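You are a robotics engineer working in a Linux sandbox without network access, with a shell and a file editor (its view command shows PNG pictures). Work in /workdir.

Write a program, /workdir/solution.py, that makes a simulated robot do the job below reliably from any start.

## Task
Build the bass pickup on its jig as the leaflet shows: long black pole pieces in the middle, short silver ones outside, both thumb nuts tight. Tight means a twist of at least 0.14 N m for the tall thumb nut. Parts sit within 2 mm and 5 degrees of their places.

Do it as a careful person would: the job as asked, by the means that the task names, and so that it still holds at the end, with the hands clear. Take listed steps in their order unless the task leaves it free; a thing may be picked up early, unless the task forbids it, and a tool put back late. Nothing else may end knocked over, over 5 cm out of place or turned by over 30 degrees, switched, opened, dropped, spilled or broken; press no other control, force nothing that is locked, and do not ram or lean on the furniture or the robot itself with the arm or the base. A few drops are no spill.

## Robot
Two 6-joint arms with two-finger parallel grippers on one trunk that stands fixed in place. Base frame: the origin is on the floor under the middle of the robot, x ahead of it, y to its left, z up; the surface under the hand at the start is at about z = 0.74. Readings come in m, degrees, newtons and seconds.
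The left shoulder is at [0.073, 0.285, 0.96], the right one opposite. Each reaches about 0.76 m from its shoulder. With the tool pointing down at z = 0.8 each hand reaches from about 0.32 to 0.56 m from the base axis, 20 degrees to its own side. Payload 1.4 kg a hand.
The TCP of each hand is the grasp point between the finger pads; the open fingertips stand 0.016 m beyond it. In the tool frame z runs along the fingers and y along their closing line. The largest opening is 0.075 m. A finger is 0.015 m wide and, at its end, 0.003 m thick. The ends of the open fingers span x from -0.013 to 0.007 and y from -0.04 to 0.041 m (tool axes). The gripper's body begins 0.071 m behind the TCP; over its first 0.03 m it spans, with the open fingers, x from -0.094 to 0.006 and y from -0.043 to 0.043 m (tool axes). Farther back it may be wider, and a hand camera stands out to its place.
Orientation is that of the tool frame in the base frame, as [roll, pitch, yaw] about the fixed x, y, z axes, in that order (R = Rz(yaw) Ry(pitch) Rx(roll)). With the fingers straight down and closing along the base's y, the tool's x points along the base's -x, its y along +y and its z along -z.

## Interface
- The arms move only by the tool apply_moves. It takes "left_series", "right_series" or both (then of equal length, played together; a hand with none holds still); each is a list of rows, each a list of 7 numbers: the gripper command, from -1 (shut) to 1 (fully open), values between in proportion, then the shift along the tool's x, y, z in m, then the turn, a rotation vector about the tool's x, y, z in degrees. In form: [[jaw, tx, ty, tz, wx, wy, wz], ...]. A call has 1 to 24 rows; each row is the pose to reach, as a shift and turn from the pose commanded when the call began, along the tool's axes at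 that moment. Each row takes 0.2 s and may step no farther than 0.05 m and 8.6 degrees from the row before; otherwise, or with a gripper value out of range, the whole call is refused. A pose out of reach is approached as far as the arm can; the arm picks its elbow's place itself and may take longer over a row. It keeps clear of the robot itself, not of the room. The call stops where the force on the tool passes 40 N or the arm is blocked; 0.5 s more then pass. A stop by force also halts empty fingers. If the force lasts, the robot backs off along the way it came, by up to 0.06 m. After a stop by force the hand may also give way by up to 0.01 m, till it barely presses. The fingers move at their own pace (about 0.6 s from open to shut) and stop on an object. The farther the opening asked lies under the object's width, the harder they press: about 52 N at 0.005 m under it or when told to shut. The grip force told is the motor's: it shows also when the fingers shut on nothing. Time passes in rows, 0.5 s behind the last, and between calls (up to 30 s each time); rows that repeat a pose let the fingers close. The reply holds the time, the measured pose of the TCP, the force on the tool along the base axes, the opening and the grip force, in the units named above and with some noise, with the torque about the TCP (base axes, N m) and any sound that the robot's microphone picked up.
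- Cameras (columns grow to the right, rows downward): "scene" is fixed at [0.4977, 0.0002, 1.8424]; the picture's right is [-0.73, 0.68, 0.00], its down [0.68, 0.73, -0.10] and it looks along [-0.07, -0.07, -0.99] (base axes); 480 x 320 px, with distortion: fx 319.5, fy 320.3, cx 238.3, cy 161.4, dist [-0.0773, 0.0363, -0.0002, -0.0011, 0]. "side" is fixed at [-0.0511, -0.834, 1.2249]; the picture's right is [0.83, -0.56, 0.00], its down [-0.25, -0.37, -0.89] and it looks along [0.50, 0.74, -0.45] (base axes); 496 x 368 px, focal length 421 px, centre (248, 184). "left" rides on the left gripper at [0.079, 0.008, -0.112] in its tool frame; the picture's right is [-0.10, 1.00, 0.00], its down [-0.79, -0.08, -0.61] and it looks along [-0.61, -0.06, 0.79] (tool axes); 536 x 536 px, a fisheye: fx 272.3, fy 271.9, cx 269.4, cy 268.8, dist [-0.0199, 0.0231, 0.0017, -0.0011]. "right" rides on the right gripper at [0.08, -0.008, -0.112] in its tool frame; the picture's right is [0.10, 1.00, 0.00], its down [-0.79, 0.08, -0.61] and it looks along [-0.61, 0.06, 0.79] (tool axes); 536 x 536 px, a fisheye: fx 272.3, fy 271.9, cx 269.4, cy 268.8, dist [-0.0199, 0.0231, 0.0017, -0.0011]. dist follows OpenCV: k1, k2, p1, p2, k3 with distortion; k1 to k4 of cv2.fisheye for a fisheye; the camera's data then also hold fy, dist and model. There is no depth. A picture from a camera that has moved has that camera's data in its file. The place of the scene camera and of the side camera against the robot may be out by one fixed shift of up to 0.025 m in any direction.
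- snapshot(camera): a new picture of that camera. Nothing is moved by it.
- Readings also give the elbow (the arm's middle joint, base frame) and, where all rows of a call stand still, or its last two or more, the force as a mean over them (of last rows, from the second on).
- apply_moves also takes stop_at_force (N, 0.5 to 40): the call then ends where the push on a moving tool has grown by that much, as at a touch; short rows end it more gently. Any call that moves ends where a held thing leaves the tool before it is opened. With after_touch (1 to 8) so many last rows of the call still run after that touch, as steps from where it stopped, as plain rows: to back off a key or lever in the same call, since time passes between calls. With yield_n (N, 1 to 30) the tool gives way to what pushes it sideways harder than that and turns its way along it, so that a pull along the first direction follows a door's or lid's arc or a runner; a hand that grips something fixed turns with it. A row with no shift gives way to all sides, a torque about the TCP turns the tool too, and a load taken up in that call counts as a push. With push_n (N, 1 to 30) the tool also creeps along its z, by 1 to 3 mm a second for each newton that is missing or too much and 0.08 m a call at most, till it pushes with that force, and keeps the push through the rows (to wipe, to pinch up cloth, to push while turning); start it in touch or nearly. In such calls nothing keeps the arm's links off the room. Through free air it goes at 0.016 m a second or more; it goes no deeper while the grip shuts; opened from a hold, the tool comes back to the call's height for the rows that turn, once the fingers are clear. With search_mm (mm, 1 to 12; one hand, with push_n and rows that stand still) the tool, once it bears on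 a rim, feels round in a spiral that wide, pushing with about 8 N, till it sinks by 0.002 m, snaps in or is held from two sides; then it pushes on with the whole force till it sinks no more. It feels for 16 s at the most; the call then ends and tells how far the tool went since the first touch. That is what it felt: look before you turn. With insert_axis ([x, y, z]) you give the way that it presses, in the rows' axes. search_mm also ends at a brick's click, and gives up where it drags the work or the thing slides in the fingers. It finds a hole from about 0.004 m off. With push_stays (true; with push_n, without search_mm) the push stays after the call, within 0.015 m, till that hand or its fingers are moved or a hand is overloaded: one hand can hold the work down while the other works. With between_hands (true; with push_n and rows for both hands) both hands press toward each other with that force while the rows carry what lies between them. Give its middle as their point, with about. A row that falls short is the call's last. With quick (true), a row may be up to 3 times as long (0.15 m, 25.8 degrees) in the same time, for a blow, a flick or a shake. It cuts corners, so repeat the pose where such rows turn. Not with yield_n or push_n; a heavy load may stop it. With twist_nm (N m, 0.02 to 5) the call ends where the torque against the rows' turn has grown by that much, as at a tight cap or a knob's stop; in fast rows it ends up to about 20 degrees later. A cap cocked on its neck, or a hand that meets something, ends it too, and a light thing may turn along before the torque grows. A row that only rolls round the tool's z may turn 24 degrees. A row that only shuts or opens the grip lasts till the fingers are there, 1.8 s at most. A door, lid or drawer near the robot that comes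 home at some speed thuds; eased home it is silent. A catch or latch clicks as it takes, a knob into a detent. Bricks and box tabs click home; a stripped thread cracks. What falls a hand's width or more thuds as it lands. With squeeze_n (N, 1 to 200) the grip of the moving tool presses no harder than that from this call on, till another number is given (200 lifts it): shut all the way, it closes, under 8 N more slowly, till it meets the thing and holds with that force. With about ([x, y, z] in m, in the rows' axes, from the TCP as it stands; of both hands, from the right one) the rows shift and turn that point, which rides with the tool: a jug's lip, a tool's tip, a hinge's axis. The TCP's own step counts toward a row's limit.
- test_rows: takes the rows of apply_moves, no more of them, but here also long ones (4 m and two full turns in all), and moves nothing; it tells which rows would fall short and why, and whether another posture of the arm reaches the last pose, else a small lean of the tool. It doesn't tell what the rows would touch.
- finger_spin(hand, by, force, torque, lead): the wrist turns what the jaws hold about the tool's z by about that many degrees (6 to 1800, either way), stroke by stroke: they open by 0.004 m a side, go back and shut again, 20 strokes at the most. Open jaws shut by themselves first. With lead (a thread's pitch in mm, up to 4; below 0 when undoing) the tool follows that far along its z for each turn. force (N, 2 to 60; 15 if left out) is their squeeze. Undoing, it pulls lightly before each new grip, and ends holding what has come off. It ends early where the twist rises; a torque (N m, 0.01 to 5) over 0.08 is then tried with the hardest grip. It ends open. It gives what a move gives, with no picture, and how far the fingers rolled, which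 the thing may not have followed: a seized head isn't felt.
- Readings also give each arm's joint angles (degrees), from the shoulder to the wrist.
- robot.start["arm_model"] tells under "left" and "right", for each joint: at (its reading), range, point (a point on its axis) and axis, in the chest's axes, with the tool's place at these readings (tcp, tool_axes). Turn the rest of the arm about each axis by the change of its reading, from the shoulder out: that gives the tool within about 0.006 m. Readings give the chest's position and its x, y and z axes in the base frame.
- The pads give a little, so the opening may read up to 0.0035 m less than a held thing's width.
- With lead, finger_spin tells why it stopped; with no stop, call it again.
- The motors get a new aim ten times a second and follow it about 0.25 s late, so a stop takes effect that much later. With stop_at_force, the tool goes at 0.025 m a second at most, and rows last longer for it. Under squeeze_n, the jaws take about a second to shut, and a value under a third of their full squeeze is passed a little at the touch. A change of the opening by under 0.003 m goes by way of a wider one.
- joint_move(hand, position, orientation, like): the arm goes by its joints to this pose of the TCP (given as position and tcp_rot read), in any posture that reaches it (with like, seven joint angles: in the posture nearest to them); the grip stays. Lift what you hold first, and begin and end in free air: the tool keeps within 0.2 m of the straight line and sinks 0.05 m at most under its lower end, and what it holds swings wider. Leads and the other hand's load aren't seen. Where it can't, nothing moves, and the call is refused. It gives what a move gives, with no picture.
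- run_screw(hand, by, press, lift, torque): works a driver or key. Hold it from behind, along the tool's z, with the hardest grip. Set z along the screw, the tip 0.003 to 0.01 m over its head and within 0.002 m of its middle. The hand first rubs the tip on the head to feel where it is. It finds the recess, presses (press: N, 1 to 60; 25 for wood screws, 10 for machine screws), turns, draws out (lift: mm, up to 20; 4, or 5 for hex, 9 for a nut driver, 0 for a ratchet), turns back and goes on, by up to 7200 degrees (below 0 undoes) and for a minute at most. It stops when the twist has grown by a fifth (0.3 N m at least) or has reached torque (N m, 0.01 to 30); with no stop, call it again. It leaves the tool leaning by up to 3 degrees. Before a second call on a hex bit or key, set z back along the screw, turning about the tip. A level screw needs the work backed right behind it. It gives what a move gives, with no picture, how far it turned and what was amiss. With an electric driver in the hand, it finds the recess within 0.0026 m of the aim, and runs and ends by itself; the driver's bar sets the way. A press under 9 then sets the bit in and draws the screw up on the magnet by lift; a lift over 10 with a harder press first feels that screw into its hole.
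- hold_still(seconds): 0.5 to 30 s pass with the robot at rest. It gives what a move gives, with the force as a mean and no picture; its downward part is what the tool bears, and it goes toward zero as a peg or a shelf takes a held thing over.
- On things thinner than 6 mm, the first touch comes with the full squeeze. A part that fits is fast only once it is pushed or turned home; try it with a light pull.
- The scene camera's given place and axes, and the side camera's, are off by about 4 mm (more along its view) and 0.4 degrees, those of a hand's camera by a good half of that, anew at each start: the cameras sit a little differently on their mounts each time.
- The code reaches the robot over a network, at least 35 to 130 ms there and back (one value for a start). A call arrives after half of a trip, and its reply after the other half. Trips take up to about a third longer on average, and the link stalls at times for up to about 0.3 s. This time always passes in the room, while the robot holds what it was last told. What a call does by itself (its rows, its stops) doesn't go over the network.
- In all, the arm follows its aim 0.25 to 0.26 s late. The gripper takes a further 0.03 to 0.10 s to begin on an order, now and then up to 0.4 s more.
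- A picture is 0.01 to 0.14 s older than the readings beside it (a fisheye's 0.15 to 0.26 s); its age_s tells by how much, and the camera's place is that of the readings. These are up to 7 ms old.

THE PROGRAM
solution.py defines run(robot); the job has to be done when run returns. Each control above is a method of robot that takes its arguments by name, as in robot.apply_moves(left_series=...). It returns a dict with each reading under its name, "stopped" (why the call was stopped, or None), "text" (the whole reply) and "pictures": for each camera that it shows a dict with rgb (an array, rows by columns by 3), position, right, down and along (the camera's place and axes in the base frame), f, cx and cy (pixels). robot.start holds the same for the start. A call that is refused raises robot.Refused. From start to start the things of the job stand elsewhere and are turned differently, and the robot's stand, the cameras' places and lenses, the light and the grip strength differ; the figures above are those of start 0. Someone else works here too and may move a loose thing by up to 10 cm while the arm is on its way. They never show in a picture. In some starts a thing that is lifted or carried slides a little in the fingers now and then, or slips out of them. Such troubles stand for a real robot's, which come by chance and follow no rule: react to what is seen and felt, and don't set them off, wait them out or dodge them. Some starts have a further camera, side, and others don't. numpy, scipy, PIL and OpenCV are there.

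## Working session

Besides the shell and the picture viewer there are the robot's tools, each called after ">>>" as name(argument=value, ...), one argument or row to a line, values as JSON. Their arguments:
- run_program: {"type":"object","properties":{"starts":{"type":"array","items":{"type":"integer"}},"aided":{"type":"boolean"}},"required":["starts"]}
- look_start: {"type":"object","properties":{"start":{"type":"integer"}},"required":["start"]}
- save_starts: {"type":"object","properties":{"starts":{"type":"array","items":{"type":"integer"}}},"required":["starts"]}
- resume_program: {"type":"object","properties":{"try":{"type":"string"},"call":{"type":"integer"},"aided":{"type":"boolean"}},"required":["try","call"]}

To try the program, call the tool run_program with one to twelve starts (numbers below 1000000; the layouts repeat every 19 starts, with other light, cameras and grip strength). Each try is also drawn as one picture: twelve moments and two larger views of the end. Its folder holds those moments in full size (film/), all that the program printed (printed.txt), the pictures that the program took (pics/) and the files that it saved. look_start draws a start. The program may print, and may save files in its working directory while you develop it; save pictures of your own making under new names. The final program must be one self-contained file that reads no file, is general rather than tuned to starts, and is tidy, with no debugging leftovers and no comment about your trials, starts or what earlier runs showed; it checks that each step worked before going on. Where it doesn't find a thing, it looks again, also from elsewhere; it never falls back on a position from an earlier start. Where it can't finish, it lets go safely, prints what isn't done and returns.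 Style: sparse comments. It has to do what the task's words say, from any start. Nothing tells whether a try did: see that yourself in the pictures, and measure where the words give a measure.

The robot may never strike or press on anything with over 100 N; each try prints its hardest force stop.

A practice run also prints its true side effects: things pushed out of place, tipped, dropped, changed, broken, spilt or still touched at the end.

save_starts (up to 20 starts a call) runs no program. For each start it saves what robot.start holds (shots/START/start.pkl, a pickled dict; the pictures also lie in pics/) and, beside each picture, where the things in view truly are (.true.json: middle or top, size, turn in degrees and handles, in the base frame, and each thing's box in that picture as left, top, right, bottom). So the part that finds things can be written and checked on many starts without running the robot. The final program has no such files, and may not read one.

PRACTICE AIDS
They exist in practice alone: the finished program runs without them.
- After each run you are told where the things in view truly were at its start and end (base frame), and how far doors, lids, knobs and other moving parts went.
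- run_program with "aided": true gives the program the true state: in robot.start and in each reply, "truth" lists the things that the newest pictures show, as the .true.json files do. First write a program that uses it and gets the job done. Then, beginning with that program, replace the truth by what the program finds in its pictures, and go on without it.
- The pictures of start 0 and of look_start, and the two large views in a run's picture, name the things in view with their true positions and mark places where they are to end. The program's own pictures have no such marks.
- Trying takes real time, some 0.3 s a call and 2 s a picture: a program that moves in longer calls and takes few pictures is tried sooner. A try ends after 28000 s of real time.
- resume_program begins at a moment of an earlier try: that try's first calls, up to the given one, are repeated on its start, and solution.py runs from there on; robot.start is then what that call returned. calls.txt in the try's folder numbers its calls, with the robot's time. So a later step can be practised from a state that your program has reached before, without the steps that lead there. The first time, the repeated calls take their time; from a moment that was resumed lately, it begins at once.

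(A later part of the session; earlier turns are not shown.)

```bash
cd /workdir; wc -l src/*.py; cat src/a_geom.py src/b_shape.py src/c_view.py
```

```text
   110 src/a_geom.py
   205 src/b_shape.py
   251 src/c_view.py
   190 src/d_world.py
   291 src/e_arm.py
   231 src/f_plan.py
   208 src/g_find.py
   166 src/h_job.py
   451 src/i_job.py
  2103 total
"""Builds the two-coil bass pickup on its jig."""
import collections
import contextlib
import itertools

import cv2
import numpy as np
from scipy import fft, ndimage
from scipy.spatial import ConvexHull
from scipy.spatial.transform import Rotation

cv2.setNumThreads(1)
MM = 0.001
DEG = np.pi / 180
TABLE = 0.74
UP = np.array([0.0, 0.0, 1.0])
UNITS = np.array([MM] * 3 + [DEG] * 3)
SIDE = {"left": -1, "right": 1}


# ---------------------------------------------------------------- frames

def turn(vector):
    return cv2.Rodrigues(np.asarray(vector, float))[0]


def turn_of(R):
    return Rotation.from_matrix(R[:3, :3]).as_rotvec()


def rot(axis, degrees):
    return turn(np.eye(3)["xyz".index(axis)] * degrees * DEG)


def frame(p=(0, 0, 0), R=None):
    T = np.eye(4)
    T[:3, 3] = p
    if R is not None:
        T[:3, :3] = R
    return T


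def inv(T):
    R = T[:3, :3].T
    return frame(-R @ T[:3, 3], R)


def apply(T, points):
    return np.asarray(points, float) @ T[:3, :3].T + T[:3, 3]


def twist(x):
    return frame(x[:3], turn(x[3:]))


def untwist(T):
    return np.r_[T[:3, 3], turn_of(T)]


def adjoint(T):
    A = np.zeros((6, 6))
    A[:3, :3] = A[3:, 3:] = T[:3, :3]
    A[:3, 3:] = np.cross(T[:3, 3], T[:3, :3].T).T
    return A


def shifted(T, by):
    return frame(T[:3, 3] + by, T[:3, :3])


def raised(T, mm):
    return shifted(T, UP * mm * MM)


def place(x=0.0, y=0.0, z=0.0, yaw=0.0):
    """A level frame from mm and degrees."""
    return frame(np.array([x, y, z]) * MM, rot("z", yaw))


def levelled(T, z):
    return frame((*T[:2, 3], z), rot("z", yaw_of(T)))


def yaw_of(T):
    return np.arctan2(T[1, 0], T[0, 0]) / DEG


def tilt_of(T):
    return np.arccos(np.clip(T[2, 2], -1, 1)) / DEG


def wrap(degrees, period=360):
    return (degrees + period / 2) % period - period / 2


def norm(v):
    return float(np.linalg.norm(v))


def unit(v):
    return v / (np.linalg.norm(v, axis=-1, keepdims=True) + 1e-12)


def sigmas(*values):
    """Covariance of a pose from six standard deviations in mm and degrees."""
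    return np.diag((np.array(values, float) * UNITS) ** 2)


def spread(xy, z, tilt, yaw):
    return sigmas(xy, xy, z, tilt, tilt, yaw)
# ---------------------------------------------------------------- shapes

class Slab:
    """An upright prism with rounded corners and round holes, given in mm."""

    def __init__(self, length, width, corner, bottom, top, at=(0, 0), holes=(), rims="tb", flanked=True):
        self.half = np.array([length, width]) * MM / 2
        self.r = min(corner * MM, *self.half)
        self.z0, self.z1 = bottom * MM, top * MM
        self.at = np.array(at, float) * MM
        self.holes = [(np.array(h[:2]) * MM, h[2] * MM / 2) for h in holes]
        self.rims, self.flanked = rims, flanked

    def distance(self, xy, holes=True):
        q = np.abs(xy - self.at) - (self.half - self.r)
        d = np.hypot(np.maximum(q[..., 0], 0), np.maximum(q[..., 1], 0))
        d += np.minimum(np.maximum(q[..., 0], q[..., 1]), 0) - self.r
        for c, r in self.holes if holes else ():
            d = np.maximum(d, r - np.hypot(xy[..., 0] - c[0], xy[..., 1] - c[1]))
        return d

    def outline(self, step):
        """Runs of points with their outward normals."""
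        core = self.half - self.r
        for k, sign in itertools.product((0, 1), (1, -1)):
            count = int(round(2 * core[1 - k] / step))
            if count:
                n = np.eye(2)[k] * sign
                along = ((np.arange(count) + 0.5) / count * 2 - 1) * core[1 - k]
                yield self.at + n * self.half + np.outer(along, np.eye(2)[1 - k]), np.tile(n, (count, 1))
        arcs = [(self.at + core * s, self.r, s, 1) for s in QUADRANTS if self.r > 0]
        arcs += [(c, r, s, -1) for c, r in self.holes for s in QUADRANTS]
        for c, r, s, out in arcs:
            count = max(2, int(round(r * np.pi / 2 / step * 1.5)))
            a = (np.arange(count) + 0.5) / count * np.pi / 2
            n = np.c_[np.cos(a), np.sin(a)] * s
            yield c + r * n, n * out

    def flanks(self, eye):
        """Upright edges that show from the eye."""
        core = self.half - self.r
        for s in QUADRANTS:
            c = self.at + core * s
            d = eye[:2] - c
            if self.r == 0:
                if (d * s).max() > 0:
                    yield c, s / np.sqrt(2)
            elif norm(d) > self.r:
                for side in (1, -1):
                    a = np.arctan2(d[1], d[0]) + side * np.arccos(self.r / norm(d))
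                    n = np.array([np.cos(a), np.sin(a)])
                    if (n * s).min() >= 0:
                        yield c + self.r * n, n

    def blocks(self, points, eye, grow=0.0):
        d = eye - points
        d[np.abs(d) < 1e-9] = 1e-9
        a = (np.r_[self.at - self.half, self.z0] - grow - points) / d
        b = (np.r_[self.at + self.half, self.z1] + grow - points) / d
        near = np.maximum(np.minimum(a, b).max(1), 0)
        far = np.minimum(np.maximum(a, b).min(1), 1)
        hit = near < far
        if hit.any():
            t = near[hit, None] + (far - near)[hit, None] * np.linspace(0.02, 0.98, 9)
            xy = points[hit, None, :2] + t[..., None] * d[hit, None, :2]
            hit[hit] = self.distance(xy).min(1) < grow
        return hit


QUADRANTS = [np.array(s, float) for s in itertools.product((1, -1), repeat=2)]


def disc(diameter, bottom, top, at=(0, 0), **more):
    return Slab(diameter, diameter, diameter, bottom, top, at, **more)


def mirrored(x, y):
    return sorted({(sx * x, sy * y) for sx in (1, -1) for sy in (1, -1)})


class Shape:
    """A part made of slabs: origin under its middle, x along it, z up."""

    def __init__(self, slabs, step=1.5):
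        self.slabs, self.step = slabs, step * MM
        self.high = np.max([np.r_[s.at + s.half, s.z1] for s in slabs], 0)
        self.middle = np.array([0, 0, self.high[2] / 2])
        self.radius = norm(self.high - self.middle)
        rows = []
        for slab in slabs:
            for xy, n in slab.outline(self.step):
                for rim, z, up in (("t", slab.z1, 1), ("b", slab.z0, -1)):
                    if rim not in slab.rims:
                        continue
                    keep = np.ones(len(xy), bool)
                    for other in slabs:
                        if other is not slab and other.z0 < z - up * 1e-5 < other.z1:
                            keep &= other.distance(xy + n * 1e-4, holes=False) > 0
                    one = np.ones(len(xy))
                    rows.append(np.c_[xy, z * one, n, 0 * one, up * one][keep])
        self.rims = np.vstack(rows)

    def edges(self, eye):
        """Points, tangents and outward directions of the edges that show from the eye."""
        p, n, up = self.rims[:, :3], self.rims[:, 3:6], self.rims[:, 6]
        facing = (((eye - p) * n).sum(1) > 0) | ((eye[2] - p[:, 2]) * up > 0)
        rows = [np.c_[p, np.cross(UP, n), n + np.outer(up, UP)][facing]]
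        for slab in self.slabs:
            count = int((slab.z1 - slab.z0) / self.step * 1.5)
            if count > 1 and slab.flanked:
                z = slab.z0 + (np.arange(count) + 0.5) / count * (slab.z1 - slab.z0)
                for xy, out in slab.flanks(eye):
                    row = np.tile(np.r_[xy, 0, UP, out, 0], (count, 1))
                    row[:, 2] = z
                    rows.append(row)
        rows = np.vstack(rows)
        rows = rows[~self.blocks(rows[:, :3] + rows[:, 6:9] * 0.12 * MM, eye)]
        return rows[:, :3], rows[:, 3:6], rows[:, 6:9]

    def blocks(self, points, eye, grow=0.0):
        hidden = np.zeros(len(points), bool)
        for slab in self.slabs:
            hidden |= slab.blocks(points, eye, grow)
        return hidden

    def clearance(self, points):
        """How far the points are from the part, if they come down from above."""
        above = np.min([np.maximum(s.distance(points[..., :2], holes=False), points[..., 2] - s.z1) for s in self.slabs], 0)
        return np.maximum(above, min(s.z0 for s in self.slabs) - 3 * MM - points[..., 2])


class Jaws:
    """The fingers and the gripper's body in the tool frame, as the hand's camera sees them."""
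    middle, radius = np.zeros(3), 1.0

    def __init__(self, width):
        inner, tip, kink, corner = (6.5, 0, 15.2), (6.5, 2.6, 15.2), (6.5, 7.35, -11.45), (6.45, 20.2, -42)
        heel, back = (-10.84, -0.23, 8), (-54.9, 2.78, -40)
        waist = [kink, (6.5, 0, -11.45), (-22, 0, -11.45), (-15, 7.35, -11.45)]
        blocks = [waist + [inner, tip, heel, (-1, 0, 15.2), (-1, 1.5, 15.2)],
                  waist + [corner, back, (6.5, 4, -56), (6.5, 27, -56), (-60, 0, -56), (-60, 20, -56)]]
        lines = [(tip, kink, 0.1, 0.9, 16), (kink, corner, 0.08, 0.85, 24), (inner, tip, 0.3, 0.7, 3),
                 (heel, back, 0.1, 0.8, 30)]
        self.hulls = [ConvexHull(np.array(list(itertools.product((-94, 6), (-47, 47), (-56, -200)))) * MM).equations]
        rows = []
        for side in (1, -1):
            def put(p):
                return (np.array(p, float) * MM + [0, width / 2, 0]) * [1, side, 1]
            for a, b, start, end, count in lines:
                a, b = put(a), put(b)
                rows.append(np.c_[a + np.outer(np.linspace(start, end, count), b - a), np.tile(unit(b - a), (count, 1))])
            self.hulls += [ConvexHull(put(block)).equations for block in blocks]
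        self.rows = np.vstack(rows)

    def edges(self, eye):
        return self.rows[:, :3], self.rows[:, 3:], np.zeros((len(self.rows), 3))

    def blocks(self, points, eye, grow=0.0):
        hidden = np.zeros(len(points), bool)
        for planes in self.hulls:
            a, b = points @ planes[:, :3].T + planes[:, 3] - grow, planes[:, :3] @ eye + planes[:, 3] - grow
            t = a / np.where(np.abs(a - b) < 1e-12, 1e-12, a - b)
            hidden |= np.where(a > 0, np.where(b > 0, 2, t), 0).max(1) < np.where(b > 0, t, 1).min(1)
        return hidden


# ---------------------------------------------------------------- the parts

def bores(places, diameter):
    return [(*p, diameter) for p in places]


STUDS, PINS = mirrored(60, 0), mirrored(39.5, 16)
INNER, OUTER = mirrored(9.5, 16), mirrored(28.5, 16)
RACK_HOLES = mirrored(15, 17) + mirrored(45, 17)
COIL_HOLES = bores(mirrored(9.5, 0) + mirrored(28.5, 0), 10)
JIG_TOP, STUD_TOP, PLATE_TOP, PIN_TOP = 20.0, 34.8, 1.6, 19.0


def pole(length):
    return Shape([disc(9.5, 1, length - 1, rims=""), disc(8.9, 0.6, length - 0.6)], 1.0)


SHAPES = {
    "jig": Shape([Slab(184.1, 79.8, 0, 2, JIG_TOP)] + [disc(4.8, JIG_TOP, STUD_TOP, p) for p in STUDS]
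                 + [disc(6.8, JIG_TOP, 21.1, p, rims="t") for p in mirrored(82, 29.8)], 2.0),
    "tray": Shape([Slab(130, 170.4, 0, 0, 5.4)]
                  + [Slab(4.7, 21.7, 0, 5.4, 14, (x, 63.6)) for x in (-45, -20, 20, 45)]
                  + [Slab(5.7, w, 0, 5.4, 14, (x, y)) for x in (-25, 25) for y, w in ((20.6, 23.6), (-39.7, 49.8))], 2.5),
    "rack": Shape([Slab(121.8, 61.9, 4, 5, 12.1, holes=bores(RACK_HOLES, 10.6), rims="t"),
                   Slab(121.8, 61.9, 0, 0, 5, rims="b")], 2.0),
    "leaflet": Shape([Slab(420, 281, 0, -60, 0, rims="t", flanked=False)], 6.0),
    "plate": Shape([Slab(98, 59, 4.2, 0, PLATE_TOP), Slab(137, 17.1, 6.1, 0, PLATE_TOP, holes=bores(STUDS, 5.5))]
                   + [disc(2.5, PLATE_TOP, PIN_TOP, p) for p in PINS]
                   + [Slab(6, 1.5, 0, PLATE_TOP, 4.8, p) for p in mirrored(19, 11.7)]),
    "spacer": Shape([Slab(48, 8, 0, 0, 5.9, holes=bores(mirrored(16, 0), 3.3))], 1.0),
    "bar": Shape([Slab(69, 21, 0, 0, 6)], 1.2),
    "coil": Shape([Slab(90, 20.7, 9.1, 11.4, 12.6, holes=COIL_HOLES + bores(mirrored(39.5, 0), 3.6), rims="t"),
                   Slab(88, 18.7, 9.1, 1.2, 11.4, holes=COIL_HOLES, rims=""), Slab(90, 20.7, 9.1, 0, 1.2, rims="b")]),
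    "long pole": pole(28),
    "short pole": pole(25),
    "shell": Shape([Slab(98.1, 59.1, 4.2, 0, 21.5, holes=bores(INNER + OUTER, 10.4)),
                    Slab(137, 17.1, 6.2, 0, 3, holes=bores(STUDS, 5.5))]),
    "nut": Shape([disc(11.5, 0, 19), disc(20, 19, 28.5)], 1.2),
}
# ---------------------------------------------------------------- pictures

class View:
    """A picture with its lens; T is the camera's pose in the room."""

    def __init__(self, picture):
        self.rgb = np.asarray(picture["rgb"], np.float32)
        self.focal = np.array([picture["f"], picture.get("fy", picture["f"])])
        self.centre = np.array([picture["cx"], picture["cy"]])
        self.dist = np.r_[picture.get("dist", []), np.zeros(5)]
        self.fisheye = picture.get("model") == "fisheye"
        u, _, vt = np.linalg.svd(np.array([picture["right"], picture["down"], picture["along"]], float).T)
        self.T = frame(picture["position"], u @ vt)
        self.slopes = {}

    def lens(self, p):
        x, y, z, k = p[..., 0], p[..., 1], p[..., 2], self.dist
        if self.fisheye:
            r = np.hypot(x, y) + 1e-12
            a = np.arctan2(r, z)
            s = a * a
            scale = a * (1 + s * (k[0] + s * (k[1] + s * (k[2] + s * k[3])))) / r
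            return np.stack([x * scale, y * scale], -1) * self.focal + self.centre
        z = np.maximum(z, 1e-3)
        x, y = x / z, y / z
        s = x * x + y * y
        scale = 1 + s * (k[0] + s * (k[1] + s * k[4]))
        u = x * scale + 2 * k[2] * x * y + k[3] * (s + 2 * x * x)
        v = y * scale + 2 * k[3] * x * y + k[2] * (s + 2 * y * y)
        return np.stack([u, v], -1) * self.focal + self.centre

    def rays(self, uv):
        x = (uv - self.centre) / self.focal
        a = np.linalg.norm(x, axis=-1, keepdims=True)
        return np.concatenate([unit(x) * np.sin(a), np.cos(a)], -1)

    def within(self, uv, border=4):
        rows, cols = self.rgb.shape[:2]
        ok = (uv >= border).all(-1) & (uv[..., 0] < cols - 1 - border) & (uv[..., 1] < rows - 1 - border)
        if self.fisheye:
            ok &= np.linalg.norm(uv - self.centre, axis=-1) < 1.1 * self.focal[0] - border
        return ok

    def sample(self, uv, image=None, how=cv2.INTER_CUBIC):
        image = self.rgb if image is None else image
        return cv2.remap(image, np.ascontiguousarray(uv, np.float32), None, how, borderMode=cv2.BORDER_REPLICATE)

    def slope(self, blur):
        """The colour gradient's tensor, scaled so that all clear edges count alike."""
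        if blur not in self.slopes:
            image = cv2.GaussianBlur(np.sqrt(self.rgb + 8), (0, 0), blur)
            gx, gy = (cv2.Sobel(image, -1, *d, ksize=1) for d in ((1, 0), (0, 1)))
            xx, xy, yy = (cv2.transform(a * b, np.ones((1, 3))) for a, b in ((gx, gx), (gx, gy), (gy, gy)))
            self.slopes[blur] = np.dstack([xx, xy, yy]) / (xx + yy + (0.9 / blur) ** 2)[..., None]
        return self.slopes[blur]


class Outline:
    """The edge points of a shape that a picture can show, in the shape's own frame."""

    def __init__(self, view, shape, pose, screens=()):
        """pose takes the shape to the camera; screens are (shape, pose in the camera) that may hide it."""
        self.view = view
        p, t, out = shape.edges(inv(pose)[:3, 3])
        probe = apply(pose, p + out * 0.12 * MM)
        keep = view.within(view.lens(probe))
        for other, T in screens:
            back = inv(T)
            keep[keep] = ~other.blocks(apply(back, probe[keep]), back[:3, 3], 0.8 * MM * isinstance(other, Jaws))
        self.p, self.t = p[keep], t[keep]

    def project(self, pose):
        """Pixels, their normals, and how the pixels move with a twist of the shape."""
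        p, e = apply(pose, self.p), 1e-5
        uv = self.view.lens(p)
        by_shift = np.stack([self.view.lens(p + e * pose[:3, k]) - uv for k in range(3)], -1) / e
        by_turn = np.cross(self.p[:, None, :], by_shift)
        t = unit(np.einsum("nij,nj->ni", by_shift, self.t))
        return uv, np.c_[t[:, 1], -t[:, 0]], np.concatenate([by_shift, by_turn], -1)

    def reach(self, pose, cov):
        """How many pixels the edges may be off."""
        J = self.project(pose)[2]
        return np.sqrt(np.einsum("nia,ab,nib->", J, cov, J) / len(J))

    def search(self, pose, cov, tries):
        """The pose within cov whose edges lie best on the picture's, by narrowing random search."""
        uv, n, J = self.project(pose)
        pick = RNG.permutation(len(uv))[:220]
        uv, n, J = uv[pick], n[pick], J[pick]
        weights = np.c_[n[:, 0] ** 2, 2 * n[:, 0] * n[:, 1], n[:, 1] ** 2].astype(np.float32)
        root = np.linalg.cholesky(cov)
        J = J @ root
        reach, axes = np.linalg.eigh(np.einsum("nia,nib->ab", J, J) / len(uv))
        reach = np.sqrt(np.maximum(reach, 1e-9))
        J = (J @ axes).reshape(-1, 6).T.astype(np.float32)
        x = RNG.normal(size=(tries, 6)) * 1.2
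        x[0] = 0
        for blur in (3.0, 3.0, 2.0, 2.0, 1.2, 1.2, 1.2):
            if blur > 1.2 and reach[-1] < blur:
                continue
            at = uv.astype(np.float32) + (x.astype(np.float32) @ J).reshape(len(x), -1, 2)
            score = np.einsum("hnk,nk->h", self.view.sample(at, self.view.slope(blur), cv2.INTER_LINEAR), weights)
            score = score / len(uv) - 0.004 * (x ** 2).sum(1)
            best = x[np.argsort(-score)[:int(tries / 100 * blur)]]
            noise = RNG.normal(size=(tries // 3, 6)) * np.minimum(0.5 * blur / reach, 0.6)
            x = np.vstack([best, best[RNG.integers(len(best), size=len(noise))] + noise])
        return pose @ twist(root @ axes @ x[0])

    def profiles(self, uv, n, reach):
        """Offsets along the normals and the sharp edges' strength at each."""
        s = np.arange(-reach - 0.5, reach + 0.51, 0.25)
        line = uv[:, None] + s[None, :, None] * n[:, None]
        t = np.c_[-n[:, 1], n[:, 0]][:, None]
        colour = sum(self.view.sample(line + k * t) for k in (-0.8, 0, 0.8)) / 3
        step = np.linalg.norm(colour[:, 4:] - colour[:, :-4], axis=-1)
        return s[2:-2], step / np.sqrt(colour[:, 2:-2].mean(-1).clip(0) + 30)

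    def peaks(self, uv, n, reach):
        s, g = self.profiles(uv, n, reach)
        a, b, c = g[:, :-2], g[:, 1:-1], g[:, 2:]
        top = (b > a) & (b >= c)
        where = s[1:-1] + 0.125 * (a - c) / np.where(top, a - 2 * b + c, -1)
        strength = np.where(top, b * b / (b * b + 1.0), 0) * (b / (g.max(1, keepdims=True) + 1e-6)) ** 0.5
        order = np.argsort(-strength, 1)[:, :3]
        return np.take_along_axis(where, order, 1), np.take_along_axis(strength, order, 1)

    def refine(self, pose, prior, cov, widths):
        """Draws the edges onto the picture's. Gives the pose, its covariance and each point's weight."""
        uv, n, J = self.project(pose)
        J = np.einsum("ni,nia->na", n, J)
        where, strength = self.peaks(uv, n, 2 * widths[0])
        info, offset, x = np.linalg.inv(cov), untwist(inv(prior) @ pose), np.zeros(6)
        rows = np.arange(len(uv))
        for width in np.repeat(widths, 2):
            w = strength * np.exp(-0.5 * ((where - (J @ x)[:, None]) / width) ** 2)
            k = w.argmax(1)
            w, target = w[rows, k], where[rows, k]
            A = J.T * w / EDGE_NOISE ** 2
            x = np.linalg.solve(A @ J + info, A @ target - info @ offset)
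        self.weight, self.miss = w, target - J @ x
        return pose @ twist(x), np.linalg.inv(A @ J + info), w


EDGE_NOISE = 1.0
RNG = np.random.default_rng(0)


Match = collections.namedtuple("Match", "pose cov quality outline")


def fit(view, shape, prior, cov, screens=(), tries=1200, guess=None):
    """The shape's pose in the camera, its covariance, and the share of its edges that were found."""
    pose = prior if guess is None else guess
    for stage in range(4):
        outline = Outline(view, shape, pose, screens)
        if len(outline.p) < 12:
            return Match(prior, cov, 0.0, outline)
        if stage < 2:
            reach = outline.reach(pose, cov)
            if reach > (1.0, 6.0)[stage]:
                pose = outline.search(pose, cov * (1, 3 / reach)[stage] ** 2, int(tries * np.clip(reach / 5, 0.4, 4)))
        else:
            pose, after, weight = outline.refine(pose, prior, cov, ((2, 1.4, 1, 0.7, 0.5), (1, 0.7, 0.5, 0.4))[stage - 2])
    return Match(pose, after, float(weight.mean()), outline)


class Template:
    """The edges that a part shows from above when it rests in one way, for a search over the table."""

    def __init__(self, shape, rest, height, cell, yaws=(0, 180)):
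        self.rest, self.z, self.cell = rest, height * MM, cell * MM
        p, t, _ = shape.edges(apply(inv(rest), UP * 5))
        p, t = apply(rest, p), t @ rest[:3, :3].T
        keep = (np.abs(t[:, 2]) < 0.5) & (np.abs(p[:, 2] - self.z) < 8 * MM)
        self.p = p[keep, :2] / self.cell
        way = np.exp(2j * np.arctan2(t[keep, 0], -t[keep, 1]))
        weight = 1 / (1 + 0.9 * (way * way.mean().conj()).real)
        self.taps = way.conj() * weight / weight.sum()
        self.half = int(np.linalg.norm(self.p, axis=1).max()) + 2
        self.yaws = np.arange(*yaws, 1.7 / self.half / DEG)

    def field(self, view, mask, xs, ys, lift):
        """The picture's edge directions on a grid at the template's height, and how well it shows each cell."""
        camera = view.camera().T
        grid = np.stack(np.broadcast_arrays(xs[:, None], ys, TABLE + self.z + lift * MM), -1)
        p = apply(inv(camera), grid).astype(np.float32)
        uv = view.lens(p)
        image = cv2.GaussianBlur(np.sqrt(view.sample(uv, how=cv2.INTER_LINEAR) + 8), (0, 0), 0.8)
        gx, gy = (cv2.Sobel(image, -1, *d, ksize=1) for d in ((0, 1), (1, 0)))
        xx, xy, yy = (cv2.transform(a * b, np.ones((1, 3))) for a, b in ((gx, gx), (gx, gy), (gy, gy)))
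        near = 0.25 ** 2 / np.einsum("ijk,ijk->ij", p, p)
        weight = view.sample(uv, mask, cv2.INTER_LINEAR) * near ** 3 * ((camera[2, 3] - TABLE) / 0.25) ** 3
        return (xx - yy + 2j * xy) / (xx + yy + 0.15) * weight, weight

    def spots(self, views, masks, box, count, blur=0.7, lift=0):
        """The best places within the box (x0, x1, y0, y1), as (score, frame)."""
        pad = self.half * self.cell
        xs, ys = (np.arange(a - pad, b + pad + self.cell, self.cell) for a, b in (box[:2], box[2:]))
        size = fft.next_fast_len(len(xs)), fft.next_fast_len(len(ys))
        field, weight = np.zeros(size, np.complex64), np.full(size, 0.01, np.float32)
        for view, mask in zip(views, masks):
            camera = view.camera().T
            i, j = (np.flatnonzero(np.abs(axis - camera[k, 3]) < 1.3 * (camera[2, 3] - TABLE) + 0.05)
                    for k, axis in enumerate((xs, ys)))
            if min(len(i), len(j)) > 4:
                f, w = self.field(view, mask, xs[i], ys[j], lift)
                field[i[0]:i[-1] + 1, j[0]:j[-1] + 1] += f
                weight[i[0]:i[-1] + 1, j[0]:j[-1] + 1] += w
        spectrum = ndimage.fourier_gaussian(fft.fft2(field / weight), blur)
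        best, turned = np.full(size, -1, np.float32), np.zeros(size, np.float32)
        for yaw in self.yaws:
            kernel = np.zeros(size, np.complex64)
            i, j = np.round(self.p @ rot("z", yaw)[:2, :2].T).astype(int).T
            np.add.at(kernel, (-i, -j), self.taps * np.exp(-2j * yaw * DEG))
            score = fft.ifft2(spectrum * fft.fft2(kernel)).real
            turned[score > best] = yaw
            best = np.maximum(best, score)
        inner = np.s_[self.half:len(xs) - self.half, self.half:len(ys) - self.half]
        best, turned, found = best[inner].copy(), turned[inner], []
        for _ in range(count):
            i, j = np.unravel_index(best.argmax(), best.shape)
            T = frame((xs[i + self.half], ys[j + self.half], TABLE + lift * MM), rot("z", turned[i, j]))
            found.append((float(best[i, j]), T @ self.rest))
            cv2.circle(best, (int(j), int(i)), max(6, self.half // 2), -1, -1)
        return found


def lying(radius, length, slope=0.0):
    """A round part on its side; the radius is that of its lower end."""
    T = frame(UP * radius * MM * np.cos(slope * DEG), rot("y", 90 - slope))
    return shifted(T, [-length * MM / 2, 0, 0])


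def templates(kind, *rests):
    return kind, [Template(SHAPES[kind], *rest) for rest in rests]


TEMPLATES = dict([
    templates("jig", (place(), JIG_TOP, 3, (55, 125))),
    templates("leaflet", (frame(UP * 0.132, rot("x", 70)), 0, 5, (-125, -55))),
    templates("tray", (place(), 7, 3, (0, 360))),
    templates("rack", (place(), 12, 2.5)),
    templates("shell", (place(), 21.5, 2.5)),
    templates("plate", (place(), 3, 2.5)),
    templates("coil", (place(), 12.6, 2)),
    templates("bar", (place(), 6, 2)),
    templates("spacer", (place(), 6, 1.5)),
    templates("nut", (place(), 28.5, 1.5, (0, 1)), (lying(5.75, 28.5, 12.6), 9, 2, (0, 360))),
    templates("long pole", (place(), 27.5, 1.5, (0, 1)), (lying(4.75, 28), 5, 1.5)),
    templates("short pole", (place(), 24.5, 1.5, (0, 1)), (lying(4.75, 25), 5, 1.5))])
```

```bash
cd /workdir; cat src/d_world.py src/e_arm.py
```

```text
# ---------------------------------------------------------------- what is known

STATES = 312
PICTURE_ERROR = spread(0.06, 0.06, 0.05, 0.04)


class Pose:
    """A frame, and how it changes with the errors of all that is estimated."""

    def __init__(self, T, H):
        self.T, self.H = T, H

    def __matmul__(self, other):
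        if isinstance(other, Pose):
            return Pose(self.T @ other.T, adjoint(inv(other.T)) @ self.H + other.H)
        return Pose(self.T @ other, adjoint(inv(other)) @ self.H)

    def inv(self):
        return Pose(inv(self.T), -adjoint(self.T) @ self.H)


def known(T):
    return Pose(T, np.zeros((6, STATES)))


def along_sight(thing, seen, most):
    """The blur of a picture's edges makes a small thing seem nearer or farther than it is."""
    sight = thing.shape.middle - inv(seen)[:3, 3]
    error = unit(sight) * min(most * MM, sight @ sight / (450 * thing.shape.high[0]))
    return np.outer(*[np.r_[error, 0, 0, 0]] * 2)


def picture_error(thing, seen):
    return PICTURE_ERROR + along_sight(thing, seen, 9) * (thing.shape.high[0] < 0.03)


class World:
    """One Kalman filter over the arms' errors, the cameras' mounts and the things' poses."""

    def __init__(self):
        self.P = np.zeros((STATES, STATES))
        self.owners, self.things, self.refuted, self.used = [], [], [], 0
        self.cameras = collections.deque(Frame(self, np.eye(4), np.zeros((6, 6))) for _ in range(16))
        self.free = [Thing(self) for _ in range(26)]

    def allot(self, owner, cov):
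        at = slice(self.used, self.used + len(cov))
        self.used = at.stop
        self.P[at, at] = cov
        self.owners.append(owner)
        return at

    def cov(self, pose):
        return pose.H @ self.P @ pose.H.T

    def learn(self, pose, before, T, after):
        """The pose, so far known within before, is found to be T within after."""
        gain = np.linalg.solve(before, pose.H @ self.P).T
        change = gain @ untwist(inv(pose.T) @ T)
        self.P -= gain @ (before - after) @ gain.T
        self.P = (self.P + self.P.T) / 2
        for owner in self.owners:
            owner.correct(change[owner.at])

    def assume(self, pose, T, cov):
        before = self.cov(pose) + PICTURE_ERROR * 0.01
        gain = before @ np.linalg.inv(before + cov)
        self.learn(pose, before, pose.T @ twist(gain @ untwist(inv(pose.T) @ T)), before - gain @ before)

    def keep(self, view):
        """Makes a picture usable after its arm has moved on."""
        camera = self.cameras[0]
        self.cameras.rotate()
        camera.put(view.camera(), 0.0)
        view.camera = lambda: camera.pose
        return view

    def add(self, kind, pose, cov, parent=None):
        thing = self.free.pop()
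        thing.kind, thing.shape, thing.seat, thing.fresh = kind, SHAPES[kind], None, False
        thing.put(pose, cov, parent)
        self.things.append(thing)
        return thing

    def forget(self, thing):
        for child in [t for t in self.things if t.parent is thing]:
            self.forget(child)
        thing.put(known(np.eye(4)), 0.0)
        self.things.remove(thing)
        self.free.append(thing)

    @contextlib.contextmanager
    def supposing(self):
        """What is learnt within is unlearnt afterwards."""
        P, states = self.P.copy(), [dict(vars(owner)) for owner in self.owners]
        things, free = list(self.things), list(self.free)
        yield
        self.P, self.things, self.free = P, things, free
        for owner, state in zip(self.owners, states):
            vars(owner).update(state)

    def all(self, *kinds):
        return [t for t in self.things if t.kind in kinds]

    def screens(self, camera, thing, T):
        """What may hide the thing at T in the camera."""
        back, centre = inv(camera.T), apply(T, thing.shape.middle)
        found = []
        for other in self.things:
            U = back @ other.T
            c = apply(U, other.shape.middle)
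            if other is not thing and (
                    norm(unit(c) - unit(centre)) < 1.3 * (other.shape.radius / norm(c) + thing.shape.radius / norm(centre))):
                found.append((other.shape, U))
        return found

    def match(self, view, thing, slack=0.0, guess=None):
        seen = view.camera().inv() @ thing.pose
        before = self.cov(seen) + picture_error(thing, seen.T) + slack
        screens = view.screens + self.screens(view.camera(), thing, seen.T)
        return seen, before, fit(view, thing.shape, seen.T, before, screens, guess=guess)

    def observe(self, view, thing, *slacks, least=0.35, gain=0.06, guess=None):
        """Corrects the estimate by the thing's edges; the slacks say how it may have moved. Gives the quality."""
        seen, before, best = self.match(view, thing, guess=guess)
        taken = None
        for slack in slacks:
            if best.quality < 0.72:
                wider = self.match(view, thing, slack)
                shown = min(1.0, (len(wider[2].outline.p) + 1) / (len(best.outline.p) + 1))
                if wider[2].quality * shown > max(best.quality + gain, least):
                    (seen, before, best), taken = wider, slack
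        if best.quality < least:
            return best.quality
        if taken is not None:
            thing.loosen(taken)
        if (np.abs(untwist(inv(seen.T) @ best.pose)) > np.array([3, 3, 3, 1.5, 1.5, 1.5]) * UNITS).any():
            self.learn(seen, before, best.pose, before)
            seen = view.camera().inv() @ thing.pose
            before = self.cov(seen) + picture_error(thing, seen.T)
            pose, after, _ = best.outline.refine(best.pose, seen.T, before, (0.7, 0.5, 0.4))
            best = best._replace(pose=pose, cov=after)
        self.learn(seen, before, best.pose, best.cov)
        return best.quality


class Frame:
    """An estimated frame: in the room, in a hand or on another thing."""

    def __init__(self, world, T, cov):
        self.world, self.local, self.parent = world, T, None
        self.at = world.allot(self, cov)

    def correct(self, change):
        self.local = self.local @ twist(change)

    @property
    def pose(self):
        own = known(self.local)
        own.H[:, self.at] = np.eye(6)
        return self.parent.pose @ own if self.parent else own

    @property
    def T(self):
        return self.parent.T @ self.local if self.parent else self.local

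    def loosen(self, cov):
        self.world.P[self.at, self.at] += cov

    def put(self, pose, cov, parent=None):
        """From now on it is at this pose, give or take cov, and moves with its parent."""
        P = self.world.P
        pose = parent.pose.inv() @ pose if parent else pose
        across = pose.H @ P
        own = across @ pose.H.T + cov
        P[self.at], P[:, self.at] = across, across.T
        P[self.at, self.at] = own
        self.local, self.parent = pose.T, parent


class Thing(Frame):
    def __init__(self, world):
        super().__init__(world, np.eye(4), np.zeros((6, 6)))
        self.kind = self.shape = self.seat = self.fresh = None

    @property
    def centre(self):
        return apply(self.T, self.shape.middle)


# ---------------------------------------------------------------- the arms

LOWEST = np.array([-148, -88, 26, -88, 2, -118.0])
HIGHEST = np.array([173, 118, 175, 88, 178, 118.0])
WRIST = np.array([[0, 0, 1.0], [0, 1, 0], [-1, 0, 0]])
LINKS = [(0.02, 0, 0), (0, 0, 0.264), (0.245, 0, 0.06), (0.074, 0, 0), (0, 0, 0), (0.1663, 0, -0.044)]
BACKLASH = np.array([0.16, 0.04, 0.02, 0.02, 0.08, 0.1])
FRICTION = np.array([0.4, 1.0, 0.9, 0.6, 0.5, 0.6])
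NUDGE_ERROR = np.array([0.06, 0.1, 0.15, 0.08, 0.08, 0.1])
# What to expect, and how surely: each joint's offset, its give under load and its backlash, then the shoulder's pose.
ARM_ERRORS = np.array([np.r_[0, 0.5, -0.6, 0.5, 0, 0, 0, -0.7, -0.5, -6.4, -1, 0, np.zeros(10), -0.74, 0],
                       np.r_[0.5, 0.6, 0.6, 2.4, 1.7, 2.4, 0.01, 0.5, 1, 1.7, 2, 1, BACKLASH, 20, 20, 20, 0.25, 0.3, 0.01]])
STAND = (0.188, 0.33, 0.91)
HAND_CORNERS = np.array([*itertools.product((-94, 6), (-45, 45), (-60, -110)), (6, 40, 15), (6, -40, 15), (90, 0, -112)]) * MM
SUBSETS = np.array(list(itertools.product((0, 1), repeat=6)), float)


def shoulder(side):
    return np.array([0.06, -0.3 * side, 0.96])


def forward(side, q):
    """The tool's frame, and its twist for a degree of each joint."""
    axes = np.array([(0, 0, side), (0, 1, 0), (0, 1, 0), (0, 1, 0), (0, 0, -side), (side, 0, 0)], float)
    R, p, lines = np.eye(3), shoulder(side), []
    for axis, angle, link in zip(axes, q - np.array([0, 0, 90, 0, 90, 0]), LINKS):
        lines.append(np.r_[p, R @ axis])
        R = R @ turn(axis * angle * DEG)
        p = p + R @ link
    R, lines = R @ WRIST, np.array(lines)
    return frame(p, R), np.c_[np.cross(lines[:, 3:], p - lines[:, :3]) @ R, lines[:, 3:] @ R].T * DEG


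def inverse(side, T):
    """Joint angles for one or many tool frames. Out of reach, the elbow comes out straight."""
    R = T[..., :3, :3]
    w = T[..., :3, 3] - R @ [0.044, 0, 0.1663] - shoulder(side)
    a = np.arctan2(w[..., 1], w[..., 0])
    c, s = np.cos(a)[..., None], np.sin(a)[..., None]
    M = R @ WRIST.T
    ahead, across = c * M[..., 0, :] + s * M[..., 1, :], c * M[..., 1, :] - s * M[..., 0, :]
    pitch = np.arctan2(-M[..., 2, 0], ahead[..., 0])
    x, z = np.hypot(w[..., 0], w[..., 1]) - 0.02 - 0.074 * np.cos(pitch), w[..., 2] + 0.074 * np.sin(pitch)
    d, upper, lower = np.hypot(x, z), 0.264, np.hypot(0.245, 0.06)
    lift = np.pi / 2 - np.arctan2(z, x) - np.arccos(np.clip((upper ** 2 + d * d - lower ** 2) / (2 * upper * d), -1, 1))
    elbow = np.arccos(np.clip((d * d - upper ** 2 - lower ** 2) / (2 * upper * lower), -1, 1)) + np.arctan2(0.06, 0.245)
    return np.stack([side * a, lift, elbow, pitch - lift - elbow + np.pi / 2,
                     np.pi / 2 - side * np.arcsin(np.clip(across[..., 0], -1, 1)),
                     side * np.arctan2(-across[..., 2], across[..., 1])], -1) / DEG


def downward(yaw, pitch=0.0):
    """Fingers down, closing level, their tips leaning toward the yaw by the pitch."""
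    return rot("z", yaw) @ rot("y", 180 - pitch)


def read_pose(reply, name):
    return frame(reply[name + "_position"], Rotation.from_euler("xyz", reply[name + "_tcp_rot"], degrees=True).as_matrix())


class Mishap(Exception):
    """A step went wrong and is to be tried again."""


class Arm:
    """Moves in true places; its joint readings are off by errors that the world's filter follows."""

    def __init__(self, robot, world, name):
        self.robot, self.world, self.name, self.side = robot, world, name, SIDE[name]
        self.error = ARM_ERRORS[0].copy()
        self.at = world.allot(self, np.diag(ARM_ERRORS[1] ** 2))
        self.friction, self.extra = np.array([FRICTION, FRICTION]), np.zeros((2, 6))
        self.q, self.held, self.hold, self.opening, self.mounted = None, None, None, 0.075, False
        self.troubles = []
        ahead = frame((0.43, -0.3 * self.side, 0.8), downward(0))
        self.locate(inverse(self.side, ahead))
        world.assume(self.pose, shifted(ahead, [1.5 * MM, 0, 0]), sigmas(1.4, 1.2, 1.4, 99, 99, 99))
        self.q = None
        self.take(robot.start)
        self.sent = self.q.copy()
        view = View(robot.start["pictures"][name])
        self.mount = Frame(world, inv(read_pose(robot.start, name)) @ view.T, spread(2.3, 2.3, 0.15, 0.15))
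        self.mount.parent = self

    def correct(self, change):
        self.error = self.error + change
        self.locate(self.q)

    def locate(self, q):
        self.q = q
        by_error = np.c_[np.eye(6), np.diag(self.load(q)), np.eye(6)]
        at_shoulder = frame(shoulder(self.side))
        self.base = at_shoulder @ twist(self.error[18:] * UNITS) @ inv(at_shoulder)
        T, self.J = forward(self.side, q + by_error @ self.error[:18])
        self.T = self.base @ T
        self.pose = known(self.T)
        self.pose.H[:, self.at] = np.c_[self.J @ by_error, adjoint(inv(T) @ at_shoulder) * UNITS]

    def load(self, q):
        T, J = forward(self.side, q)
        return T[2, :3] @ (J[:3] + np.cross(J[3:].T, [0, 0, -0.1]).T) / DEG

    def take(self, reply):
        self.reply, self.width = reply, reply[self.name + "_gripper_width"]
        q = np.array(reply[self.name + "_joint angles"], float)[[0, 1, 3, 4, 5, 6]]
        T, J = forward(self.side, q)
        weight = 1 / (np.array([0.1] * 3 + [0.04] * 3) * UNITS)
        A = J * weight[:, None]
        q += np.linalg.solve(A.T @ A + np.eye(6) / 0.04 ** 2, A.T @ (untwist(inv(T) @ read_pose(reply, self.name)) * weight))
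        if self.q is not None:
            moved, P, i = q - self.q, self.world.P, np.arange(self.at.start, self.at.stop)
            self.error[12:18] = np.clip(self.error[12:18] - moved * (np.abs(moved) > 0.06), -BACKLASH, BACKLASH)
            keep = np.where(np.abs(moved) > 2 * BACKLASH + 0.1, 0, 0.8)
            P[i[12:18]] *= keep[:, None]
            P[:, i[12:18]] *= keep
            P[i[12:18], i[12:18]] += (0.3 * BACKLASH + 0.02) ** 2
            P[i[:6], i[:6]] += 0.006 ** 2 * (np.abs(moved) + np.abs(moved).mean())
        self.locate(q)

    def ideal(self, T):
        return inverse(self.side, inv(self.base) @ T)

    def angles(self, T):
        """The joint readings at which the tool truly is at T."""
        q = self.ideal(T)
        return q - self.error[:6] - self.error[6:12] * self.load(q)

    def margin(self, T):
        """Degrees to the nearest joint limit, or about as many to the robot's stand."""
        q = self.ideal(T) - self.error[:6]
        x, y, z = np.moveaxis(T[..., :3, :3] @ HAND_CORNERS.T + T[..., :3, 3:], -2, 0)
        clear = np.max([x - STAND[0], np.abs(y) - STAND[1], z - STAND[2]], 0).min(-1)
        return np.minimum(np.minimum(q - LOWEST, HIGHEST - q).min(-1), clear / (2 * MM))

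    def shunned(self, T):
        """A cost for frames like those at which something went wrong."""
        q = self.ideal(T)
        return sum(weight * np.exp(-((q - bad) ** 2).sum(-1) / 400) for bad, weight in self.troubles)

    def call(self, series, **options):
        try:
            reply = self.robot.apply_moves(**{self.name + "_series": series}, **options)
        except self.robot.Refused as refusal:
            self.aim_anew()
            return str(refusal)
        self.take(reply)
        stopped = reply["stopped"]
        if "out of reach" in reply["text"]:
            self.troubles.append((self.sent - self.error[:6], 10))
            stopped = stopped or "a pose is out of reach"
        if stopped:
            self.aim_anew()
        return stopped

    def aim_anew(self):
        """Rows count from the commanded pose, which is not known once a move has ended early."""
        self.sent = self.q.copy()
        for back in (0, 2, 5):
            q = np.clip(self.q - back * np.array([1, 0.4, 0, 0, 0, 0]), LOWEST + back, HIGHEST - back)
            T = forward(self.side, q)[0]
            with contextlib.suppress(self.robot.Refused):
                self.take(self.robot.joint_move(
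                    hand=self.name, position=T[:3, 3].tolist(), like=np.insert(q, 2, 0).tolist(),
                    orientation=Rotation.from_matrix(T[:3, :3]).as_euler("xyz", degrees=True).tolist()))
                self.sent = q
                return

    def send(self, rows, opening=None, **options):
        """Sends joint angles, a row for each. Gives the reason if the robot stopped."""
        self.opening = self.opening if opening is None else opening
        rows = np.clip(rows, LOWEST - [0, 0, 8, 0, 0, 0], HIGHEST)
        way = [self.sent]
        for q in rows:
            x = untwist(inv(forward(self.side, way[-1])[0]) @ forward(self.side, q)[0])
            size = max(norm(x[:3]) / 0.048, norm(x[3:]) / (8.4 * DEG))
            way += [q] if size < 1 else list(np.linspace(way[-1], q, int(np.abs(q - way[-1]).max() / 1.5) + 3)[1:])
        for i in range(1, len(way), 24):
            back = inv(forward(self.side, self.sent)[0])
            moves = [untwist(back @ forward(self.side, q)[0]) / np.array([1] * 3 + [DEG] * 3) for q in way[i:i + 24]]
            self.sent = way[i + len(moves) - 1]
            stopped = self.call([[self.jaw(), *map(float, move)] for move in moves], **options)
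            if stopped:
                return stopped

    def jaw(self):
        return float(np.clip(self.opening / 0.0375 - 1, -1, 1))

    def play(self, rows, opening=None, **options):
        stopped = self.send(rows, opening, **options)
        if stopped:
            raise Mishap(stopped.split(";")[0])

    def steps(self, waypoints, speed=1.0):
        """Rows that lead through the waypoints, in steps that the robot takes."""
        way = np.array([self.sent, *waypoints])
        way = np.vstack([np.linspace(a, b, int(np.abs(b - a).max() / 3) + 2)[:-1] for a, b in zip(way, way[1:])] + [way[-1]])
        frames = [forward(self.side, q)[0] for q in way]
        x = np.array([untwist(inv(a) @ b) for a, b in zip(frames, frames[1:])])
        cost = np.maximum(np.linalg.norm(x[:, :3], axis=1) / 0.042, np.linalg.norm(x[:, 3:], axis=1) / (8 * DEG)) / speed
        done = np.r_[0, np.cumsum(cost + 1e-9)]
        at = np.linspace(0, done[-1], int(done[-1]) + 2)[1:]
        return np.stack([np.interp(at, done, way[:, j]) for j in range(6)], 1)

    def drag(self, direction, extra=0.0):
        """How far the command has to lead for the joints to move."""
        ahead, back = self.friction + extra
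        return np.where(direction > 0, ahead, -back) * (direction != 0)

    @staticmethod
    def lack(direction, short):
        """What each joint's lead lacked, in either direction."""
        return np.array([np.clip(sign * short, -0.4, 0.4) * (direction == sign) for sign in (1, -1)])

    def go(self, *frames, speed=1.0, opening=None, free=False):
        """Through the frames by the joints, leading each joint by its friction, which moves in free air teach."""
        goals = [self.angles(T) for T in frames]
        rows = self.steps(goals, speed)
        last = goals[-1] - (goals[-2] if len(goals) > 1 else self.q)
        direction = np.sign(last) * (np.abs(last) > 0.3)
        lead = goals[-1] + self.drag(direction) * 0.85
        self.play([*rows[:-1], goals[-1], lead, lead, goals[-1]], opening)
        self.extra *= 0.6
        if free:
            lack = self.lack(direction * (np.abs(last) > 2), goals[-1] - self.q)
            self.friction = np.clip(self.friction + 0.2 * lack, 0.6 * FRICTION, 1.5 * FRICTION)

    def line(self, T, speed=0.5, opening=None):
        x = untwist(inv(self.T) @ T)
        count = int(norm(x[:3]) / 0.015) + 1
        self.go(*[self.T @ twist(x * (i + 1) / count) for i in range(count)], speed=speed, opening=opening)

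    def led(self, frames, share):
        """Rows from the first frame through the others, in which each moving joint is led by a share of its friction."""
        rows = np.array([self.angles(T) for T in frames])
        rate = np.gradient(rows, axis=0)
        rows += share * self.drag(np.sign(rate) * (np.abs(rate) > 0.1))
        return [*rows[1:], rows[-1]]

    def nudge(self, change):
        """Small joint moves: a short kick frees a joint from its friction for a moment."""
        direction = np.sign(change)
        change = change + (direction * BACKLASH + self.error[12:18]).clip(-2 * BACKLASH, 2 * BACKLASH) * (direction != 0)
        goal, drag, far = self.q + change, self.drag(direction, self.extra), np.abs(change) > 0.55
        kick = np.where(far, goal + 0.85 * drag, self.q + drag + 2.5 * change)
        rows = [*self.steps([np.where(far, kick, self.q)])] * int(far.any())
        self.play([*rows, kick, goal, goal])
        self.extra = np.clip(0.9 * self.extra + 0.5 * self.lack(direction, goal - self.q), -0.4 * FRICTION, 0.4 * FRICTION)

    def best_nudge(self, miss, by_joint):
        """The joint moves that leave the least error, given that each moved joint lands a little off."""
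        A = by_joint[None] * SUBSETS[:, None, :]
        size = (by_joint ** 2).sum(0)
        change = np.linalg.solve(A.transpose(0, 2, 1) @ A + np.diag(0.003 * size + 1e-6), (miss @ A)[..., None])[..., 0]
        left = ((change @ by_joint.T - miss) ** 2).sum(1)
        scatter = SUBSETS * NUDGE_ERROR ** 2 + np.minimum(0.35 * np.abs(change), 0.2) ** 2
        k = np.argmin(left + 0.6 * scatter @ size)
        return change[k] * SUBSETS[k]

    def miss(self, T):
        """The way to T in mm and degrees (along the pads, across them and up), and what each joint does to it."""
        across = unit(self.T[:3, 1] * [1, 1, 0])
        axes = np.kron(np.eye(2), np.array([np.cross(across, UP), across, UP]) @ self.T[:3, :3]) / UNITS[:, None]
        return axes @ untwist(inv(self.T) @ T), axes @ self.J

    def settle(self, T, tolerance, tries=6):
        for _ in range(tries):
            miss, J = self.miss(T)
            change = self.best_nudge(miss / tolerance, J / np.array(tolerance)[:, None])
            if (np.abs(miss) < tolerance).all() or not change.any():
                return
            self.nudge(change)

    def grip(self, opening, **options):
        self.play([self.sent] * 2, opening, **options)

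    def view(self, picture=None):
        view = View(picture or self.robot.snapshot(camera=self.name)["pictures"][self.name])
        view.camera = lambda: self.mount.pose
        view.screens = [(Jaws(self.width), inv(self.mount.local))]
        return view

    def find_mount(self, view):
        """The fingers in the picture tell where the camera sits on the hand."""
        seen = self.mount.pose.inv() @ self.pose
        before = self.world.cov(seen) + spread(0.25, 0.25, 0.05, 0.05)
        best = fit(view, Jaws(self.width), seen.T, before, tries=3000)
        self.mounted = best.quality > 0.6
        if self.mounted:
            self.world.learn(seen, before, best.pose, best.cov)
```

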